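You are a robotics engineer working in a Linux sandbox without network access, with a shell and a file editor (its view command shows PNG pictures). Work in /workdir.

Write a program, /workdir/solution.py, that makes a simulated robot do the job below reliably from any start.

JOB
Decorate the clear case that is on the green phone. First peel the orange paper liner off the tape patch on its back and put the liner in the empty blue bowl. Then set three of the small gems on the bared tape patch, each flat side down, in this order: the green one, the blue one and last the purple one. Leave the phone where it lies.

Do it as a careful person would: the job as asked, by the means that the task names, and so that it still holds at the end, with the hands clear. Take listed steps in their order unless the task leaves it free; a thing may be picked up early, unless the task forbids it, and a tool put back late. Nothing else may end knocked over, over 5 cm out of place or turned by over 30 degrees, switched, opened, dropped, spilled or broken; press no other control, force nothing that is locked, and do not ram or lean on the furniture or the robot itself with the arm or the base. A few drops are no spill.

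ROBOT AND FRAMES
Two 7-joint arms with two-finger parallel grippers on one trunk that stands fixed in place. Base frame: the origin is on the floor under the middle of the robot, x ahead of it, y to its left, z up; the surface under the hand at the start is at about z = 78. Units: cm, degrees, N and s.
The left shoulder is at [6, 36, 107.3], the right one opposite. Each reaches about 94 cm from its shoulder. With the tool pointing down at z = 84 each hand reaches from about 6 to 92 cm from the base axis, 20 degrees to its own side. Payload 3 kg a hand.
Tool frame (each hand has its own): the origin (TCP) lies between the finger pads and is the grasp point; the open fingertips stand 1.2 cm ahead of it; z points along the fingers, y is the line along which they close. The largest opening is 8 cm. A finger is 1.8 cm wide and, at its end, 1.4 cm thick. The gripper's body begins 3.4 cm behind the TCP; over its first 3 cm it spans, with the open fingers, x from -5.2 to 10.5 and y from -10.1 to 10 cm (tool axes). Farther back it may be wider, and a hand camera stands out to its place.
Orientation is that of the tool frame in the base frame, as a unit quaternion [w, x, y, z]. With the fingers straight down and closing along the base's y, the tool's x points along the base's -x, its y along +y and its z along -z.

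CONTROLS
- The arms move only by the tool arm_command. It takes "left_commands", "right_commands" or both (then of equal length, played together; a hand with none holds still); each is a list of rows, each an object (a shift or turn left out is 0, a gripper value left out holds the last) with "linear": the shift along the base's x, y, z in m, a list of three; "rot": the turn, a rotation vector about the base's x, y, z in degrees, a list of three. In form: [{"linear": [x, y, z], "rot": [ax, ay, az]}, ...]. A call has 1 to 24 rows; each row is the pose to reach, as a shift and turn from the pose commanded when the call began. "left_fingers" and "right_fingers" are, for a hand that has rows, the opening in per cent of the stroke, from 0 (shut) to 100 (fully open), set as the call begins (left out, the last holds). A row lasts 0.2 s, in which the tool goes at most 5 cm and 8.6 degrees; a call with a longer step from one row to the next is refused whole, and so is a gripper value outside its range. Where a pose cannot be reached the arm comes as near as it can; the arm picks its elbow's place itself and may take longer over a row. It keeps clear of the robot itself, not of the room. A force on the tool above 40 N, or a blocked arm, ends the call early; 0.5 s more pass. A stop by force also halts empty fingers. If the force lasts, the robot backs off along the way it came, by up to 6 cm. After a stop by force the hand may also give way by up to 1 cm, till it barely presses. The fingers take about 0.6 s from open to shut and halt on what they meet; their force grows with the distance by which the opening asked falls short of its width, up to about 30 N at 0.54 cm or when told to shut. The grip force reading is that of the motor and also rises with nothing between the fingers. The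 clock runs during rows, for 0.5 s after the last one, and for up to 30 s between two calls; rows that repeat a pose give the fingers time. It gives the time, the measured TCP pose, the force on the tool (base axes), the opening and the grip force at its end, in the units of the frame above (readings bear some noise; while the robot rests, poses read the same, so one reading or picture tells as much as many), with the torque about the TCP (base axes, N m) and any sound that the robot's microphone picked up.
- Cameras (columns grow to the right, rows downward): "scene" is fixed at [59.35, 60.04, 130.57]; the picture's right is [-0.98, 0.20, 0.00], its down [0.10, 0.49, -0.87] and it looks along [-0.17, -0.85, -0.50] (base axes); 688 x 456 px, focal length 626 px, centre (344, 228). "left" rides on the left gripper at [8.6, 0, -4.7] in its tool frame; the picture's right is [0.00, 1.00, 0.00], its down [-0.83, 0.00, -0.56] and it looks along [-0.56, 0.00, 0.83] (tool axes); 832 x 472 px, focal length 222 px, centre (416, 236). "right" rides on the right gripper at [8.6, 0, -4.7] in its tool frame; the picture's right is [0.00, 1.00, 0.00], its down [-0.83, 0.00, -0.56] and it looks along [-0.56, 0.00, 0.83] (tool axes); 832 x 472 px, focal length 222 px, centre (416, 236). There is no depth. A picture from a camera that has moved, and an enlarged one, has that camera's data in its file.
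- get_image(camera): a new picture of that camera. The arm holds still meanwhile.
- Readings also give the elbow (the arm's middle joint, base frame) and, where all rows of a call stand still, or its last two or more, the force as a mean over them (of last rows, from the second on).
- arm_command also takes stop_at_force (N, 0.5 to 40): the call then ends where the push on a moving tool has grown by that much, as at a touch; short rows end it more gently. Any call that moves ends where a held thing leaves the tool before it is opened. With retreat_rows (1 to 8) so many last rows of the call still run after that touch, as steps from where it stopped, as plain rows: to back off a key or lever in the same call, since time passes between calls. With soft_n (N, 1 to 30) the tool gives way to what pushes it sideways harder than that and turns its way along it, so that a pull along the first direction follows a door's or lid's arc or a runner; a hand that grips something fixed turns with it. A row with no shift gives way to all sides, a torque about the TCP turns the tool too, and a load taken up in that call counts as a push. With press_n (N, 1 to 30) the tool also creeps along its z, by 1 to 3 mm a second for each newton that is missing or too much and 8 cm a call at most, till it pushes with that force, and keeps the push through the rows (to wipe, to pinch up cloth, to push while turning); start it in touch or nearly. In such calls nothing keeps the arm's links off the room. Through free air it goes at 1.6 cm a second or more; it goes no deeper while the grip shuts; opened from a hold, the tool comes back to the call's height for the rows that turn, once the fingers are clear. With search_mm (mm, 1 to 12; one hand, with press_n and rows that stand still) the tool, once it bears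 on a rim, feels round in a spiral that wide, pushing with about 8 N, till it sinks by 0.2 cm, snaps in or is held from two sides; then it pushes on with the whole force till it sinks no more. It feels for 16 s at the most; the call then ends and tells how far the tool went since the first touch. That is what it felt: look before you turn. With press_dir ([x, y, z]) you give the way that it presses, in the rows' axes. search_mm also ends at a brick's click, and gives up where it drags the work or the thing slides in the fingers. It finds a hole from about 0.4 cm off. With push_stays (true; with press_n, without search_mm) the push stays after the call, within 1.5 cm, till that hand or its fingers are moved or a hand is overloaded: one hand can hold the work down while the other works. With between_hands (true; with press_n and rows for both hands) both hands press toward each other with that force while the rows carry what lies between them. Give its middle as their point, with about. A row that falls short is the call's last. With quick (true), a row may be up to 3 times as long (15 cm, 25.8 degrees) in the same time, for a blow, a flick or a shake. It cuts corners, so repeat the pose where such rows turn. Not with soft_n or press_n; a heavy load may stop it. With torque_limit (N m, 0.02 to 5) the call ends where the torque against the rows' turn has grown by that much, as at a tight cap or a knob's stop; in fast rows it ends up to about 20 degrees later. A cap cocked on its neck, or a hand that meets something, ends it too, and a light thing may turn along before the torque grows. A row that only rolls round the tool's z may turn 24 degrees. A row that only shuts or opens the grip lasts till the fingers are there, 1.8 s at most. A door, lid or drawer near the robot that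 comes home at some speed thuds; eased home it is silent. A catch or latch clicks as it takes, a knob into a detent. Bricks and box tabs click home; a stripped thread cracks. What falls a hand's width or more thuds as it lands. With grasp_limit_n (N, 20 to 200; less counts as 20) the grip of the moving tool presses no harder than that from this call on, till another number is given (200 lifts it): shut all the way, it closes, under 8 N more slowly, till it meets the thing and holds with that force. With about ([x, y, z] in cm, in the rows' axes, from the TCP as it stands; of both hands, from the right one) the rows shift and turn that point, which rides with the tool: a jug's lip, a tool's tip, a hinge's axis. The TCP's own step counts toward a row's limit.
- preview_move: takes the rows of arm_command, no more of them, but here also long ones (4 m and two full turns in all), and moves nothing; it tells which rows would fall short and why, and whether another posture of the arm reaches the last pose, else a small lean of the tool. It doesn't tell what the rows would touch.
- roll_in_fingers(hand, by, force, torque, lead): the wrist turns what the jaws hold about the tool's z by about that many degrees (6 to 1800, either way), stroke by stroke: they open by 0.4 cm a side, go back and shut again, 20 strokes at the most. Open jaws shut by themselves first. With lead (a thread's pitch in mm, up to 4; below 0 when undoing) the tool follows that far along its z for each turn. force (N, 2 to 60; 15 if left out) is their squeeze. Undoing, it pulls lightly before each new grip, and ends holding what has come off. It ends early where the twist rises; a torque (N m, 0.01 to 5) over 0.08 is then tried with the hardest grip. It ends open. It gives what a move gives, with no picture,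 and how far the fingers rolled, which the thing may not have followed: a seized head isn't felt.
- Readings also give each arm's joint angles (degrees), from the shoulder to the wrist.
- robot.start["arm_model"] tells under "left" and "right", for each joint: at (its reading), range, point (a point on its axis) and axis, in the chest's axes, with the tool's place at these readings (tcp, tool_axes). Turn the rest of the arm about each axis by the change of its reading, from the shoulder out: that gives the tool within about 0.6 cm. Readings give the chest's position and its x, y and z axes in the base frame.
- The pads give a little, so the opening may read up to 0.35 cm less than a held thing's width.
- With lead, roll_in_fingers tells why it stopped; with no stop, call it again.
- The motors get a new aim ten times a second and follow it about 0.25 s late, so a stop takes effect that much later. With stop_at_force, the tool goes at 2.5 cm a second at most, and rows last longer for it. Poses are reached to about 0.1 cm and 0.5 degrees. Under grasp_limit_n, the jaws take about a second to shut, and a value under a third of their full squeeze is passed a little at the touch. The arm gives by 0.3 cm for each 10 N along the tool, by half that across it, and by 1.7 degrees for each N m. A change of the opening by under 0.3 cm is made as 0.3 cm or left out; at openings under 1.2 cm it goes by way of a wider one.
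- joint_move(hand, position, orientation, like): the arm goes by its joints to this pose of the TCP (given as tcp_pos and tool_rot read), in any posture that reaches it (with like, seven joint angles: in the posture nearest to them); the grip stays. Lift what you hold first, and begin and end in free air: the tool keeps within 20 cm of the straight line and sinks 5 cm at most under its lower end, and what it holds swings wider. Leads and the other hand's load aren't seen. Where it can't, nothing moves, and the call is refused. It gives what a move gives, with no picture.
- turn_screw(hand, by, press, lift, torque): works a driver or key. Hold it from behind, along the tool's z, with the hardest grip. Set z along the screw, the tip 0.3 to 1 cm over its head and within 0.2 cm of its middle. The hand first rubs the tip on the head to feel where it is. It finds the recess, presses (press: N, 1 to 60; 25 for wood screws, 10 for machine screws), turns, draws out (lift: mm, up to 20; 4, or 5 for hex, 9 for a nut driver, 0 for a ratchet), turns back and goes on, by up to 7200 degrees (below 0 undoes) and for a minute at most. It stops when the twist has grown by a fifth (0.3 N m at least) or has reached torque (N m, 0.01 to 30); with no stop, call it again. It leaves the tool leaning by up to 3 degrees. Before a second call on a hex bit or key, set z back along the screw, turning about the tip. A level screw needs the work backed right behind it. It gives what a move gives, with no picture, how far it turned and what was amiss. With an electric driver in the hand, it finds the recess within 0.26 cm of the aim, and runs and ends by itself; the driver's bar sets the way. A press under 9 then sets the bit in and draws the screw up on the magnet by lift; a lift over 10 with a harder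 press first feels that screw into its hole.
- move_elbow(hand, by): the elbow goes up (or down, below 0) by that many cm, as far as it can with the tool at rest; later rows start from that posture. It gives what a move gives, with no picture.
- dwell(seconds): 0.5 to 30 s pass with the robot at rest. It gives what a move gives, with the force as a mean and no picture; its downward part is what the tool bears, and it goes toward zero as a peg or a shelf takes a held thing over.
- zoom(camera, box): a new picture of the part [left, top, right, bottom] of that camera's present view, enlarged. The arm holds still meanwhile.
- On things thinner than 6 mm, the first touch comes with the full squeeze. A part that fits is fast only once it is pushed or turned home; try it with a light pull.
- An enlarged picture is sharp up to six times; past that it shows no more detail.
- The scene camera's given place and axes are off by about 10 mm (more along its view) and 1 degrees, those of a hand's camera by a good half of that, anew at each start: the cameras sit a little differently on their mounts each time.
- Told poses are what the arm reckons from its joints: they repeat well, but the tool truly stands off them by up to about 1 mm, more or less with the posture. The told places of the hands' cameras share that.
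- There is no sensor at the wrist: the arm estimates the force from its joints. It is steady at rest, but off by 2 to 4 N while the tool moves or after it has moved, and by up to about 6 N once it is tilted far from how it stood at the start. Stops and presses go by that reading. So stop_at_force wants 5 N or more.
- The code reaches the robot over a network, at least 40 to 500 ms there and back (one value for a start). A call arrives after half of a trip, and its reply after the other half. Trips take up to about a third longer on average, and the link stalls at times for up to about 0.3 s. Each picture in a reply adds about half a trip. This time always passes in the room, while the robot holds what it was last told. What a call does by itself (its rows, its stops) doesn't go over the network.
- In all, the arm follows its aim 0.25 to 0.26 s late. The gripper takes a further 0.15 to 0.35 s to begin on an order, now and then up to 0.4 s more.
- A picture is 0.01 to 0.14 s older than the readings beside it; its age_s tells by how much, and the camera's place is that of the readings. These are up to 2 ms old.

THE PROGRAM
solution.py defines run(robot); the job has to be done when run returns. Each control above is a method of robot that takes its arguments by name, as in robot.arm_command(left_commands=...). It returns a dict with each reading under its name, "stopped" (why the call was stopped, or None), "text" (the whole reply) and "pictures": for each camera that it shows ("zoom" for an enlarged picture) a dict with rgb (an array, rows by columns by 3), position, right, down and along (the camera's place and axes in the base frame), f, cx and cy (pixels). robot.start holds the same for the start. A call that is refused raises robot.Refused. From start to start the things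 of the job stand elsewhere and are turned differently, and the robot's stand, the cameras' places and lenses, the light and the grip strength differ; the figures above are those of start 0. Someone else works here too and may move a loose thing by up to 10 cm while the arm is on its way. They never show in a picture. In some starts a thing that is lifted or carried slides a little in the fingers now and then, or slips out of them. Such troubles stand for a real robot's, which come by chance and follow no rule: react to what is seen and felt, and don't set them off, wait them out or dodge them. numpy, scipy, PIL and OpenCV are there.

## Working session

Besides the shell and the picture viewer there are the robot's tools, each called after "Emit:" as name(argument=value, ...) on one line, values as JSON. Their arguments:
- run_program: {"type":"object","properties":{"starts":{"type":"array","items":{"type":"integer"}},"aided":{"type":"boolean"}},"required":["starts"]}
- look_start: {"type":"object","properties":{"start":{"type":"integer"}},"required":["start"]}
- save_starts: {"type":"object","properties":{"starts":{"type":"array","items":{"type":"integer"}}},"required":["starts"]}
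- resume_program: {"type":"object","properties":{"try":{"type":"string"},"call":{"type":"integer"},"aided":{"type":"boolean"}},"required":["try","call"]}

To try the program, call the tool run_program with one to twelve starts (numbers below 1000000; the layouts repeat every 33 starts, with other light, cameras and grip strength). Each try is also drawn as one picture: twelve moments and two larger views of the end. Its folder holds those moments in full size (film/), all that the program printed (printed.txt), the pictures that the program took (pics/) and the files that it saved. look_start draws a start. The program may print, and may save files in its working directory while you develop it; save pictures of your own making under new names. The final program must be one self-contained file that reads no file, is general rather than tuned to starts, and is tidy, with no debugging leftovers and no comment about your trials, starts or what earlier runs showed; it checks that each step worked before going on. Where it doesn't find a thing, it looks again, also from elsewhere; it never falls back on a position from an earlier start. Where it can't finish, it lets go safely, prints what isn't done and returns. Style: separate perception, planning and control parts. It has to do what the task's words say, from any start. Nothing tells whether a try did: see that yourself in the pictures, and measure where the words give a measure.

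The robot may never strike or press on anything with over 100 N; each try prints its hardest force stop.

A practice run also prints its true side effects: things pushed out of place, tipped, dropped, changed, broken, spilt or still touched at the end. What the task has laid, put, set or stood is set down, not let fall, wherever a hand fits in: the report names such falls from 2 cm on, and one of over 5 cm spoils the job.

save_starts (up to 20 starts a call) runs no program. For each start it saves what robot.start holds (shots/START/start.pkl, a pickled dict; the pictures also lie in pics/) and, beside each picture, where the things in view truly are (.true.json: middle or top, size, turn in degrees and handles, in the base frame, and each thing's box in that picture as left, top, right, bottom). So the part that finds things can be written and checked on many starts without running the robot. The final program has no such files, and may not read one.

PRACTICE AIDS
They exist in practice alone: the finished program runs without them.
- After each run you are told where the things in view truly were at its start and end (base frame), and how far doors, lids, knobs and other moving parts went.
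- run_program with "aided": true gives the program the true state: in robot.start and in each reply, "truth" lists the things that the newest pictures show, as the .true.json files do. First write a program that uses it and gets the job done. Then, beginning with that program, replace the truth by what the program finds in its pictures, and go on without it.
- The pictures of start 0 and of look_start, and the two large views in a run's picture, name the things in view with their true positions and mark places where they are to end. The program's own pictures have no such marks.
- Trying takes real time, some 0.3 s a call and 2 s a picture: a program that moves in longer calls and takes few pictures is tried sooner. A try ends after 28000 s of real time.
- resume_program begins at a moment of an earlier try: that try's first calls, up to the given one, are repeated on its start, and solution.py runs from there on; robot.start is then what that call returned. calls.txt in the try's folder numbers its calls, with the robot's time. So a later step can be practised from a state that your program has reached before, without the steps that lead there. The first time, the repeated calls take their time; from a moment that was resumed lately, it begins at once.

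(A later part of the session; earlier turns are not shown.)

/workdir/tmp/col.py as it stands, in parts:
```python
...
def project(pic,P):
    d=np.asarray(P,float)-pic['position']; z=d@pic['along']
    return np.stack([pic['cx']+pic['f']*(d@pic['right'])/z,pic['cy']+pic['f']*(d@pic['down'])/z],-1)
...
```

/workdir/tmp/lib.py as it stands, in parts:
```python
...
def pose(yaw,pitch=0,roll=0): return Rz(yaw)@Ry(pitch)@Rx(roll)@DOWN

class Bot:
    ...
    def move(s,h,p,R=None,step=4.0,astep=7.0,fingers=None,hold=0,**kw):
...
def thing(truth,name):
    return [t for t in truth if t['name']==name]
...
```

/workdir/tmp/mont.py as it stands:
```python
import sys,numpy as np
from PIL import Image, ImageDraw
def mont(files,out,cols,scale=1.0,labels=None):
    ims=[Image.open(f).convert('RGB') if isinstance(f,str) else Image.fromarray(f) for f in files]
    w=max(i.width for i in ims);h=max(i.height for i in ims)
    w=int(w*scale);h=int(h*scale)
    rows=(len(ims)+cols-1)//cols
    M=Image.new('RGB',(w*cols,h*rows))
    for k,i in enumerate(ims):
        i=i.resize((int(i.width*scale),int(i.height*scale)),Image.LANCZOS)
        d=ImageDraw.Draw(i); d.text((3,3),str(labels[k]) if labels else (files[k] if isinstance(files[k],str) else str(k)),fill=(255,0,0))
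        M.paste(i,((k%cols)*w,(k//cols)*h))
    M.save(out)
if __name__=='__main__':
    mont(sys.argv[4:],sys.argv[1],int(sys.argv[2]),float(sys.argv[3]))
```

```bash
cd /workdir
cat > tmp/e1.py <<'E'
import pickle
def run(robot):
    b=Bot(robot); H='right'
    L=thing(robot.start['truth'],'taped case back')
    c=np.array(L[0]['top']) if L else np.array([68.7,0.4,79])
    # lay the liner aside first
    B={68:[41.3,-10.8,78],63:None}
    out=[]
    def shot(h,n):
        r=robot.get_image(camera=h); out.append((n,r['pictures'][h],r['truth'])); Image.fromarray(r['pictures'][h]['rgb'][::-1,::-1]).save(n+'.png')
    b.move(H,[45,-25,95])
    b.move('left',c+[-2.8,0,12],pose(4),fingers=18); shot('left','a0')
    b.move('left',c+[-2.8,0,3.5]); shot('left','a1')
    b.move('left',c+[2.8,0,3.5]); shot('left','a2')
    b.move('left',c+[0,0,3.5],pose(-86)); shot('left','a3')
    pickle.dump(out,open('shots.pkl','wb'))
E
cat tmp/lib.py tmp/e1.py > solution.py; tail -n 2 runs/016_start5/calls.txt runs/016_start2/calls.txt
```

```text
==> runs/016_start5/calls.txt <==
31 46.3 s get_image
32 46.5 s zoom

==> runs/016_start2/calls.txt <==
39 68.8 s get_image
40 69.2 s zoom
```

Emit:
resume_program(try="016_start0", call=38, aided=true)

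```text
start 0: the program ran to its end; ended at 78 s after 9 calls; force stops 0; side effects: case/foil is still touched; picture: runs/025_start0/film.png
truly, at the start (base frame, cm): orange tape liner middle [68.6, -0.1, 79.0], its own corners [[63.1, 2.1, 79.0], [63.5, -3.0, 79.0], [74.0, -2.2, 79.0], [73.6, 2.9, 79.0]], 100% lying open; soaking bowl middle [41.3, -10.8, 81.0], turned 66.0 degrees; flat-back gem middle [61.7, -8.4, 78.2], turned 21.0 degrees; taped case back top [68.7, 0.0, 79.0], turned -86.0 degrees; flat-back gem middle [39.6, 1.8, 78.2], turned 6.0 degrees; flat-back gem middle [55.6, -4.5, 78.2], turned -76.0 degrees; water bead pouch middle [69.7, 11.4, 78.6]; clear phone case middle [69.9, 0.1, 78.5], turned -86.0 degrees; phone middle [69.9, 0.1, 78.5], turned -86.0 degrees; denim phone case middle [72.0, -33.5, 78.9], turned -89.0 degrees; spoon middle [60.5, 36.0, 78.9], turned -82.0 degrees; yellow backdrop board middle [71.5, -38.5, 78.2], turned -91.0 degrees; denim pocket middle [67.2, -46.1, 78.6], its own corners [[63.0, -42.6, 78.5], [62.3, -48.6, 78.5], [67.2, -49.8, 78.8], [68.1, -42.6, 78.7]], 77% lying open; bead bowl middle [74.0, 36.0, 80.8], turned -90.0 degrees; brass jeans button middle [77.0, -46.5, 78.6], turned -90.0 degrees; rubber hand roller middle [90.1, -2.1, 78.8], turned -86.0 degrees
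truly, at the end (base frame, cm): orange tape liner middle [49.0, -24.4, 93.8], its own corners [[44.6, -25.0, 93.8], [45.1, -26.4, 96.8], [53.8, -26.1, 93.0], [53.0, -21.0, 92.6]], 70% lying open; soaking bowl middle [41.3, -10.8, 81.0], turned 66.0 degrees; flat-back gem middle [61.7, -8.4, 78.2], turned 21.0 degrees; taped case back top [68.7, 0.4, 79.0], turned -87.0 degrees; flat-back gem middle [39.6, 1.8, 78.2], turned 6.0 degrees; flat-back gem middle [55.6, -4.5, 78.2], turned -76.0 degrees; clear phone case middle [69.9, 0.5, 78.5], turned -87.0 degrees; phone middle [69.9, 0.5, 78.5], turned -87.0 degrees; phone power key middle [73.0, 4.4, 78.5], slid to -0.0 (shut 0.0, open 0.0); power key cover middle [73.0, 4.6, 78.5], slid to -0.0 (shut 0.0, open 0.1); water bead pouch middle [69.7, 11.4, 78.6]; rubber hand roller middle [90.1, -2.1, 78.8], turned -86.0 degrees; rubber roll middle [90.5, -8.5, 79.3], turned to 0.0 degrees (shut 0.0, open 360.0); flat-back gem middle [92.1, -18.1, 78.6], turned -39.0 degrees; denim phone case middle [72.0, -33.5, 78.9], turned -89.0 degrees; gem dish middle [93.5, -20.0, 78.7], turned -90.0 degrees
truly, parts that move: rubber roll turns from 0 (shut) to 360 (open) degrees: 0 at the start, 0 to 0 on the way, 0 at the end; phone power key slides from 0 (shut) to 0 (open) mm: -0 at the start, -0 to -0 on the way, -0 at the end; power key cover slides from 0 (shut) to 1 (open) mm: -0 at the start, -0 to -0 on the way, -0 at the end
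```

```bash
cd /workdir && d=runs/025_start0; python3 tmp/mont.py tmp/m.png 2 0.85 $d/a0.png $d/a1.png $d/a2.png $d/a3.png
```

```text
(no output)
```

View /workdir/tmp/m.png

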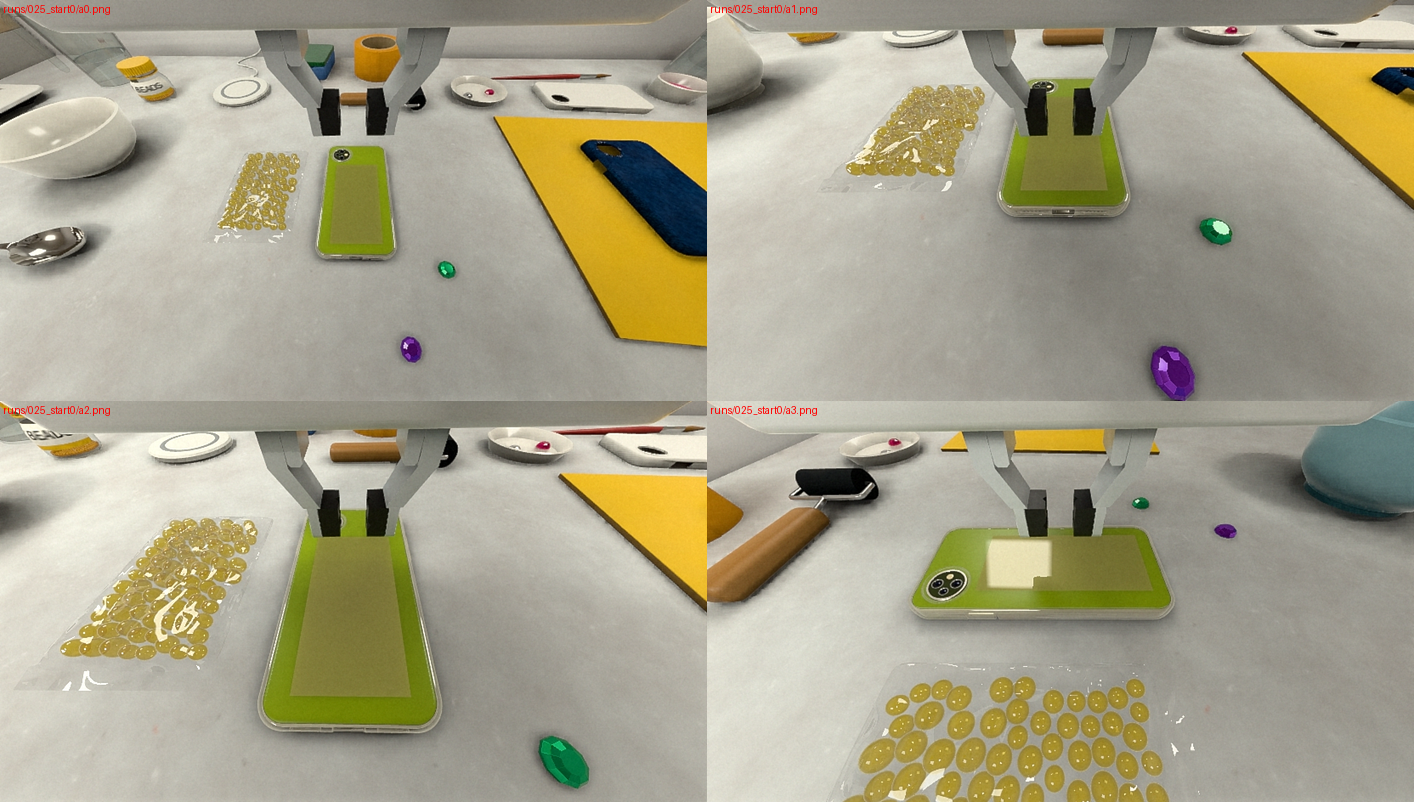

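```bash
mkdir -p /workdir/src && cd /workdir && cat > src/p1_head.py <<'E'
"""Peel the liner off the phone case, put it in the blue bowl and set three gems on the tape.

Lengths are in cm, angles in degrees and forces in N, all in the robot's base frame.
The parts are: perception (pictures to places), planning (places to hand poses),
control (hand poses to robot calls) and the job, which strings them together.
"""
from dataclasses import dataclass, replace

import cv2
import numpy as np
from scipy.optimize import least_squares
from scipy.spatial.transform import Rotation

TABLE_Z = 78.0
CASE_Z = TABLE_Z + 1.0
PHONE_LENGTH, PHONE_WIDTH = 15.2, 7.5
LINER_LENGTH, LINER_WIDTH = 10.5, 5.1
BOWL_RADIUS, BOWL_RIM_Z = 6.6, TABLE_Z + 5.9
GEM_WIDTH = 1.55
GEM_ORDER = ("green", "blue", "purple")

SHOULDERS = {"left": np.array([6.0, 36.0]), "right": np.array([6.0, -36.0])}
FINGERTIP = 1.25  # how far the fingertips stand ahead of the TCP


class Trouble(Exception):
    """A step did not work; the message says which."""


def direction(angle):
    return np.array([np.cos(np.radians(angle)), np.sin(np.radians(angle))])


def heading(vector):
    return float(np.degrees(np.arctan2(vector[1], vector[0])))


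def distance(a, b):
    return float(np.linalg.norm(np.asarray(a)[:2] - np.asarray(b)[:2]))


def nearest_turn(angle, reference, period):
    """The angle, changed by whole periods to lie nearest to the reference."""
    return angle - period * round((angle - reference) / period)


E
cat > src/p2_perc.py <<'E'
# ---------------------------------------------------------------------------------------------
# Perception
# ---------------------------------------------------------------------------------------------

# Lowest hue, highest hue, least saturation and least value, on OpenCV's scales.
COLOURS = {
    "liner": (10, 24, 170, 50),
    "phone": (10, 50, 28, 70),
    "bowl": (88, 102, 40, 35),
    "green": (60, 87, 60, 30),
    "blue": (100, 116, 110, 35),
    "purple": (124, 152, 60, 30),
    "anything": (0, 180, 70, 50),
}


@dataclass
class Patch:
    """A flat region: its convex outline and the smallest rectangle round it."""
    outline: np.ndarray
    area: float
    centre: np.ndarray
    length: float
    width: float
    angle: float

    @classmethod
    def around(cls, outline, area):
        centre, (a, b), angle = cv2.minAreaRect(outline.astype(np.float32))
        angle = nearest_turn(angle if a >= b else angle + 90, 0, 180)
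        return cls(outline, area, np.array(centre), max(a, b), min(a, b), angle)

    def local(self, points):
        """Points as distances along and across the rectangle, from its centre."""
        axes = np.array([direction(self.angle), direction(self.angle + 90)])
        return (np.asarray(points) - self.centre) @ axes.T

    def point(self, along, across=0.0):
        return self.centre + along * direction(self.angle) + across * direction(self.angle + 90)


class View:
    """A white-balanced picture with its camera. `mount` corrects the camera's told pose."""

    def __init__(self, picture, mount=(0.0,) * 6):
        rgb = picture["rgb"].astype(np.float32)
        high, low = rgb.max(axis=2), rgb.min(axis=2)
        grey = (high > 70) & (high < 245) & (high - low < 0.25 * high)
        white = np.median(rgb[grey], axis=0) if grey.any() else np.full(3, 170.0)
        self.rgb = np.clip(rgb * (170 / white), 0, 255).astype(np.uint8)
        self.told_position = np.array(picture["position"], float)
        self.told_axes = np.array([picture[k] for k in ("right", "down", "along")], float)
        self.lens = np.array([[picture["f"], 0, picture["cx"] - 0.5],
                              [0, picture["f"], picture["cy"] - 0.5], [0, 0, 1]])
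        self.mount = np.array(mount)

    @property
    def position(self):
        return self.told_position + self.mount[:3] @ self.told_axes

    def homography(self, z):
        """Maps (x, y, 1) on the level plane at height z to pixels."""
        axes = Rotation.from_rotvec(self.mount[3:], degrees=True).as_matrix() @ self.told_axes
        origin = axes @ ([0, 0, z] - self.position)
        return self.lens @ np.column_stack([axes[:, 0], axes[:, 1], origin])

    def to_pixels(self, points, z):
        return transform(self.homography(z), points)

    def to_plane(self, pixels, z):
        return transform(np.linalg.inv(self.homography(z)), pixels)


class Plan:
    """A square of a view, redrawn as seen from above on the level plane at height z."""

    def __init__(self, view, z, centre, half, cell):
        self.cell = cell
        self.origin = np.asarray(centre[:2], float) - half
        size = int(2 * half / cell)
        grid = np.array([[cell, 0, self.origin[0]], [0, cell, self.origin[1]], [0, 0, 1]])
        warp = view.homography(z) @ grid
        flags = cv2.INTER_LINEAR | cv2.WARP_INVERSE_MAP
        self.rgb = cv2.warpPerspective(view.rgb, warp, (size, size), flags=flags)
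        steps = np.arange(size)
        ahead = warp[2, 0] * steps + warp[2, 1] * steps[:, None] + warp[2, 2] > 1
        frame = np.ones(view.rgb.shape[:2], np.uint8)
        self.seen = (cv2.warpPerspective(frame, warp, (size, size), flags=flags) > 0) & ahead
        self.hsv = cv2.cvtColor(self.rgb, cv2.COLOR_RGB2HSV)

    def mask(self, colour):
        low, high, saturation, value = COLOURS[colour]
        return (cv2.inRange(self.hsv, (low, saturation, value), (high, 255, 255)) > 0) & self.seen

    def points(self, mask):
        return self.origin + self.cell * np.argwhere(mask)[:, ::-1]

    def patches(self, mask, least_area, bridge=0.0, prune=0.0):
        """Regions of the mask, after closing gaps under `bridge` and removing parts under `prune`."""
        image = mask.astype(np.uint8)
        for size, operation in ((bridge, cv2.MORPH_CLOSE), (prune, cv2.MORPH_OPEN)):
            cells = 2 * int(size / self.cell / 2) + 1
            disc = cv2.getStructuringElement(cv2.MORPH_ELLIPSE, (cells, cells))
            image = cv2.morphologyEx(image, operation, disc)
        contours, _ = cv2.findContours(image, cv2.RETR_EXTERNAL, cv2.CHAIN_APPROX_NONE)
        areas = [cv2.contourArea(contour) * self.cell ** 2 for contour in contours]
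        return [Patch.around(self.origin + self.cell * cv2.convexHull(contour)[:, 0], area)
                for contour, area in zip(contours, areas) if area >= least_area]

    def share(self, mask, points):
        """The share of the points that lie on the mask."""
        cells = np.round((points - self.origin) / self.cell).astype(int)
        inside = ((cells >= 0) & (cells < len(mask))).all(axis=1)
        return mask[cells[inside, 1], cells[inside, 0]].sum() / len(points)


def transform(matrix, points):
    mapped = np.asarray(points, float) @ matrix[:, :2].T + matrix[:, 2]
    return mapped[..., :2] / mapped[..., 2:]


def ring(centre, radius, count=36):
    return centre + radius * direction(np.arange(count) * 360 / count).T


def wide_plan(view, z):
    """A coarse plan of all of the table that the arms reach."""
    return Plan(view, z, (55, 3), 56, 0.125)


def find_phone(view):
    """The green phone, the only thing of its size in these colours that is partly leaf green."""
    plan = wide_plan(view, CASE_Z)
    green = plan.mask("phone") & (plan.hsv[..., 0] >= 30)
    for patch in plan.patches(plan.mask("phone"), 60, bridge=0.4, prune=1.5):
        border = np.array([patch.point(a * (patch.length / 2 - 0.7), b * (patch.width / 2 - 0.7))
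                           for a in np.linspace(-1, 1, 9) for b in (-1, 1)])
        if (abs(patch.length - PHONE_LENGTH) < 2.0 and abs(patch.width - PHONE_WIDTH) < 1.5
                and plan.share(green, border) > 0.3):
            return patch
    return None


def find_flat_liner(view, near):
    """The liner where it lies flat and wholly in view on the case, with its four corners."""
    plan = Plan(view, CASE_Z, near, 12, 0.03)
    redness = cv2.GaussianBlur(plan.rgb[..., 0].astype(np.float32) - plan.rgb[..., 1], (0, 0), 1.5)
    core = plan.mask("liner")
    if not core.any():
        return None
    mask = (redness > 0.35 * np.median(redness[core])) & plan.seen
    for patch in plan.patches(mask, 0.75 * LINER_LENGTH * LINER_WIDTH, prune=0.5):
        if (abs(patch.length - LINER_LENGTH) < 1.3 and abs(patch.width - LINER_WIDTH) < 0.8
                and patch.area > 0.92 * patch.length * patch.width):
            edge = mask & ~cv2.erode(mask.astype(np.uint8), np.ones((3, 3), np.uint8)).astype(bool)
            corners = fit_corners(patch, plan.points(edge))
            if corners is not None:
                return Patch.around(corners, patch.area), corners
    return None


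def fit_corners(patch, edge):
    """Where straight lines through the edge points along the four sides of the patch meet."""
    local, half = patch.local(edge), np.array([patch.length, patch.width]) / 2
    lines = []
    for axis, sign in ((0, 1), (1, 1), (0, -1), (1, -1)):
        on_side = ((np.abs(local[:, axis] - sign * half[axis]) < 0.5)
                   & (np.abs(local[:, 1 - axis]) < half[1 - axis] - 0.6))
        if on_side.sum() < 30:
            return None
        dx, dy, x, y = cv2.fitLine(edge[on_side].astype(np.float32), cv2.DIST_HUBER, 0, 0.01, 0.01)[:, 0]
        lines.append(np.cross([x, y, 1.0], [x + dx, y + dy, 1.0]))
    corners = np.cross(lines, np.roll(lines, -1, axis=0))
    return corners[:, :2] / corners[:, 2:]


def find_bowl(view):
    """The centre of the blue bowl's rim: the largest circle within its outline."""
    plan = wide_plan(view, BOWL_RIM_Z)
    for patch in plan.patches(plan.mask("bowl"), 60, bridge=0.6, prune=0.4):
        filled = np.zeros(plan.seen.shape, np.uint8)
        cv2.fillConvexPoly(filled, np.round((patch.outline - plan.origin) / plan.cell).astype(np.int32), 1)
        depth = cv2.distanceTransform(filled, cv2.DIST_L2, 5) * plan.cell
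        centre = plan.points(depth > depth.max() - 0.1).mean(axis=0)
        if (abs(depth.max() - BOWL_RADIUS) < 0.9 and patch.length < 3 * BOWL_RADIUS
                and plan.share(plan.seen, ring(centre, BOWL_RADIUS + 0.3)) > 0.9):
            return centre
    return None


def find_gems(view, colour, z=TABLE_Z):
    """Centres of the lone gems of this colour that lie on the plane at height z."""
    z += 0.08
    plan = wide_plan(view, z)
    centres = []
    for rough in plan.patches(plan.mask(colour), 0.4, bridge=0.4):
        if rough.length > 3.5:
            continue
        close = Plan(view, z, rough.centre, 2.5, 0.025)
        mask = close.mask(colour)
        patches = close.patches(mask, 0.5, bridge=0.3, prune=0.1)
        if not patches:
            continue
        gem = max(patches, key=lambda patch: patch.area)
        slack = 0.25 + distance(gem.centre, view.position) / 100
        around = ring(gem.centre, gem.length / 2 + 0.4)
        bluish = (close.hsv[..., 0] > 55) & close.mask("anything")
        if (abs(gem.width - GEM_WIDTH) < slack + 0.1 and gem.length < GEM_WIDTH + 2 * slack
                and close.share(close.seen & ~bluish, around) > 0.7):
            moments = cv2.moments((gem.outline - gem.centre).astype(np.float32))
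            centres.append(gem.centre + np.array([moments["m10"], moments["m01"]]) / moments["m00"])
    return centres


def fit_mount(sightings, z):
    """The camera correction that makes views of the same points agree, and the error in pixels.

    `sightings` holds (view, pixels) pairs; the points lie on the plane at height z.
    """
    spread = np.array([0.5, 0.5, 0.5, 0.6, 0.6, 0.6])

    def misfit(values):
        errors = []
        for view, pixels in sightings:
            view.mount = values[:6]
            errors.append((view.to_pixels(values[6:].reshape(-1, 2), z) - pixels).ravel())
        return np.concatenate(errors + [0.6 * values[:6] / spread])

    first_view, first_pixels = sightings[0]
    guess = np.concatenate([np.zeros(6), first_view.to_plane(first_pixels, z).ravel()])
    fit = least_squares(misfit, guess)
    return fit.x[:6], float(np.sqrt(np.mean(fit.fun[:-6] ** 2)))


E
cat > tmp/tperc.py <<'E'
import json,pickle,sys,time
exec(open('src/p1_head.py').read()+open('src/p2_perc.py').read())
t0=time.process_time()
for s in range(33):
    st=pickle.load(open(f'shots/{s}/start.pkl','rb'))
    for cam in ('left','right'):
        v=View(st['pictures'][cam])
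        T=json.load(open(f'shots/{s}/pics/000_{cam}.true.json'))['things']
        def tr(n): return [t for t in T if t['name']==n]
        o=f'{s} {cam[0]}'
        L=tr('orange tape liner')[0]; ph=np.array(L['centre'][:2])+[1.3,.15]
        p=find_phone(v); o+=' phone '+('NONE' if p is None else f'{distance(p.centre,ph):.1f} {p.length:.1f}x{p.width:.1f} {p.angle:.0f}')
        l=find_flat_liner(v,ph); o+=' liner '+('NONE' if l is None else f'{distance(l[0].centre,L["centre"]):.1f} {l[0].length:.1f}x{l[0].width:.1f}')
        b=find_bowl(v); B=tr('soaking bowl'); o+=' bowl '+(('miss' if B and 'box' in B[0] else '-') if b is None else f'{distance(b,B[0]["centre"]):.1f}' if B else 'FALSE')
        G=[t for t in tr('flat-back gem') if t['centre'][2]<78.4]; n=0
        for c in GEM_ORDER:
            for g in find_gems(v,c):
                d=min([distance(g,t['centre']) for t in G]+[99]); o+=f' {c[0]}:{d:.1f}'+(' FALSE%s'%g.round() if d>3 else ''); n+=1
        k=sum('box' in t for t in G)
        if n<k: o+=f' MISSED {k-n}'
        print(o)
print(time.process_time()-t0)
E
python3 tmp/tperc.py
```

```text
0 l phone 0.8 15.6x7.8 4 liner 0.9 10.4x5.1 bowl miss g:1.0 p:1.0
0 r phone 0.3 15.8x8.1 4 liner 0.7 10.4x5.1 bowl miss g:53.5 FALSE[112.  11.] g:0.7 b:1.0 p:0.8
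1 l phone 1.5 15.0x7.8 4 liner 1.1 10.2x4.9 bowl miss g:1.5 b:0.2 p:0.4
1 r phone 0.8 15.2x8.2 4 liner 0.5 10.3x5.0 bowl - g:0.3
2 l phone 0.6 15.3x7.9 4 liner 0.6 10.5x5.1 bowl - g:0.6 MISSED 1
2 r phone 0.6 15.4x7.8 4 liner 0.3 10.2x5.0 bowl miss g:0.2 b:0.6
3 l phone 0.4 15.5x8.2 4 liner 0.4 10.3x5.1 bowl miss g:0.5 p:0.5
3 r phone 0.7 15.6x8.3 5 liner 0.3 10.5x5.1 bowl miss g:0.5 p:0.4
4 l phone 0.7 15.8x8.1 4 liner 0.5 10.5x5.2 bowl - g:0.4 b:0.7 p:0.6
4 r phone 0.2 15.9x8.4 4 liner 0.6 10.6x5.2 bowl miss g:47.7 FALSE[109.  12.] g:0.4 b:1.0 p:0.7
5 l phone 1.4 16.4x8.4 4 liner 1.5 11.1x5.4 bowl - g:2.3 b:0.9 p:1.1
5 r phone 0.8 15.7x8.4 6 liner 0.9 10.7x5.2 bowl miss g:1.3 p:0.8
6 l phone 0.6 15.5x8.0 5 liner 0.3 10.3x5.1 bowl - g:0.1 b:0.5
6 r phone 2.0 15.3x8.1 6 liner 1.5 10.1x5.0 bowl miss g:1.1
7 l phone 0.5 15.2x7.7 4 liner 0.5 10.3x5.0 bowl - g:0.4
7 r phone 0.3 15.5x7.9 6 liner 0.5 10.3x5.1 bowl miss g:0.5
8 l phone 0.2 15.1x7.9 4 liner 0.1 10.2x5.0 bowl - g:0.4
8 r phone 1.4 15.5x8.2 5 liner 0.9 10.3x5.1 bowl 0.6 g:0.7
9 l phone 0.4 16.0x8.0 4 liner 0.4 10.6x5.2 bowl - g:0.5 p:0.3
9 r phone 2.3 14.9x7.7 5 liner 2.0 9.9x4.7 bowl miss g:1.1 p:2.0
10 l phone 0.1 15.9x8.2 4 liner 0.4 10.6x5.2 bowl miss g:0.8 b:0.1 MISSED 1
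10 r phone 0.4 15.9x8.2 4 liner 0.2 10.7x5.1 bowl miss g:0.2 b:0.5
11 l phone 1.0 15.7x8.0 3 liner 1.1 10.5x5.2 bowl miss g:1.2 b:0.9 p:1.0
11 r phone 2.0 14.9x7.8 4 liner 1.6 10.1x4.9 bowl - g:1.5
12 l phone 0.6 15.4x7.9 4 liner 0.7 10.3x5.1 bowl miss g:0.6
12 r phone 0.5 15.9x8.1 5 liner 0.9 10.6x5.2 bowl miss g:54.3 FALSE[104.  17.] g:0.7 b:51.6 FALSE[102.  16.]
13 l phone 1.9 16.5x8.9 4 liner 2.2 11.2x5.5 bowl miss g:3.5 FALSE[ 78. -16.] b:0.8
13 r phone 0.3 15.9x8.3 4 liner 0.5 10.6x5.3 bowl miss g:0.2 b:1.3
14 l phone 1.5 15.2x8.0 3 liner 1.1 10.3x4.9 bowl miss g:1.3
14 r phone 0.3 15.4x7.9 4 liner 0.2 10.3x5.1 bowl miss g:0.2 p:0.2
15 l phone 0.4 15.2x8.0 4 liner 0.4 10.2x5.0 bowl - g:0.2 b:0.6
15 r phone 0.3 15.2x7.8 4 liner 0.2 10.3x5.0 bowl - g:32.1 FALSE[71. 52.] g:46.3 FALSE[98. 27.] g:0.2 b:0.3
16 l phone 0.5 15.8x8.4 4 liner 0.8 10.7x5.3 bowl - g:1.2 b:0.4
16 r phone 1.1 15.3x7.9 4 liner 0.8 10.3x5.0 bowl - g:0.7 b:1.1
17 l phone 1.7 15.2x7.9 4 liner 1.2 10.0x4.9 bowl miss g:1.7 b:0.4 p:1.4
17 r phone NONE liner NONE bowl miss g:0.8 p:0.9 MISSED 1
18 l phone 0.3 15.9x8.2 4 liner 0.6 10.6x5.2 bowl - g:0.8 p:0.5
18 r phone 1.9 15.1x8.1 4 liner 1.4 10.1x5.0 bowl miss g:1.1 p:1.6
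19 l phone 1.2 14.7x7.6 5 liner 1.0 10.0x4.9 bowl - g:1.7
19 r phone 2.2 15.3x8.1 4 liner 1.7 10.2x5.0 bowl miss g:1.6
20 l phone 0.8 15.4x8.2 4 liner 0.3 10.2x5.1 bowl - g:0.3 b:0.0
20 r phone 0.2 15.8x8.3 5 liner 0.6 10.6x5.2 bowl - g:43.7 FALSE[95. 24.] g:0.4 b:0.8
21 l phone 1.2 15.7x8.4 4 liner 1.4 10.6x5.2 bowl miss g:1.5 p:68.6 FALSE[104.  55.] p:67.1 FALSE[104.  52.]
21 r phone 0.4 15.5x8.0 4 liner 0.1 10.5x5.2 bowl miss g:0.1
22 l phone 1.3 15.2x8.0 5 liner 1.5 10.4x5.1 bowl - g:1.5 MISSED 1
22 r phone 0.3 15.5x8.1 5 liner 0.3 10.5x5.1 bowl - g:0.1 p:0.3
23 l phone 0.1 15.4x8.2 5 liner 0.5 10.5x5.2 bowl -
23 r phone 1.2 15.0x8.0 4 liner 0.7 10.1x4.9 bowl -
24 l phone 0.4 15.6x8.0 4 liner 0.5 10.5x5.1 bowl 0.4 g:0.6 b:0.2
24 r phone 0.3 15.7x8.2 4 liner 0.5 10.6x5.2 bowl - g:0.4
25 l phone NONE liner NONE bowl miss g:0.8 b:0.6 p:0.6
25 r phone NONE liner 0.6 10.7x5.2 bowl - g:0.4
26 l phone 0.7 16.2x8.2 4 liner 0.9 10.8x5.3 bowl - g:1.5 b:0.5 p:0.8
26 r phone 0.6 16.0x8.3 5 liner 0.1 10.5x5.1 bowl miss g:0.4 b:0.4 p:0.4
27 l phone 1.2 16.0x8.4 3 liner 1.6 10.8x5.3 bowl miss g:1.8 b:0.9
27 r phone 1.1 16.0x8.5 4 liner 1.5 10.9x5.3 bowl - g:1.2
28 l phone 1.6 15.6x8.1 4 liner 1.4 10.4x5.1 bowl - g:1.6 p:1.7 MISSED 1
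28 r phone 0.3 16.2x8.4 5 liner 0.3 10.6x5.2 bowl miss g:0.2 p:0.1
29 l phone 1.0 15.6x7.9 5 liner 1.1 10.4x5.1 bowl miss g:1.3 p:1.6
29 r phone 2.0 14.8x7.9 4 liner 1.5 10.0x4.8 bowl miss g:1.3
30 l phone 0.7 15.3x7.7 5 liner 0.6 10.2x5.0 bowl miss g:1.0 p:0.5
30 r phone 1.0 16.2x8.3 5 liner 1.3 10.8x5.3 bowl miss g:1.2 p:1.5
31 l phone 0.9 15.5x8.2 4 liner 0.5 10.4x5.1 bowl - g:0.4 b:0.4 p:53.6 FALSE[93. 56.]
31 r phone 0.8 15.3x7.9 5 liner 0.4 10.2x5.0 bowl miss g:0.3
32 l phone 1.2 14.0x8.0 4 liner 0.6 10.5x5.1 bowl 0.9 g:0.6 b:0.7 p:0.7
32 r phone 0.2 16.0x8.1 5 liner 0.2 10.5x5.2 bowl miss g:0.0 p:0.3
9.852454081000001
```

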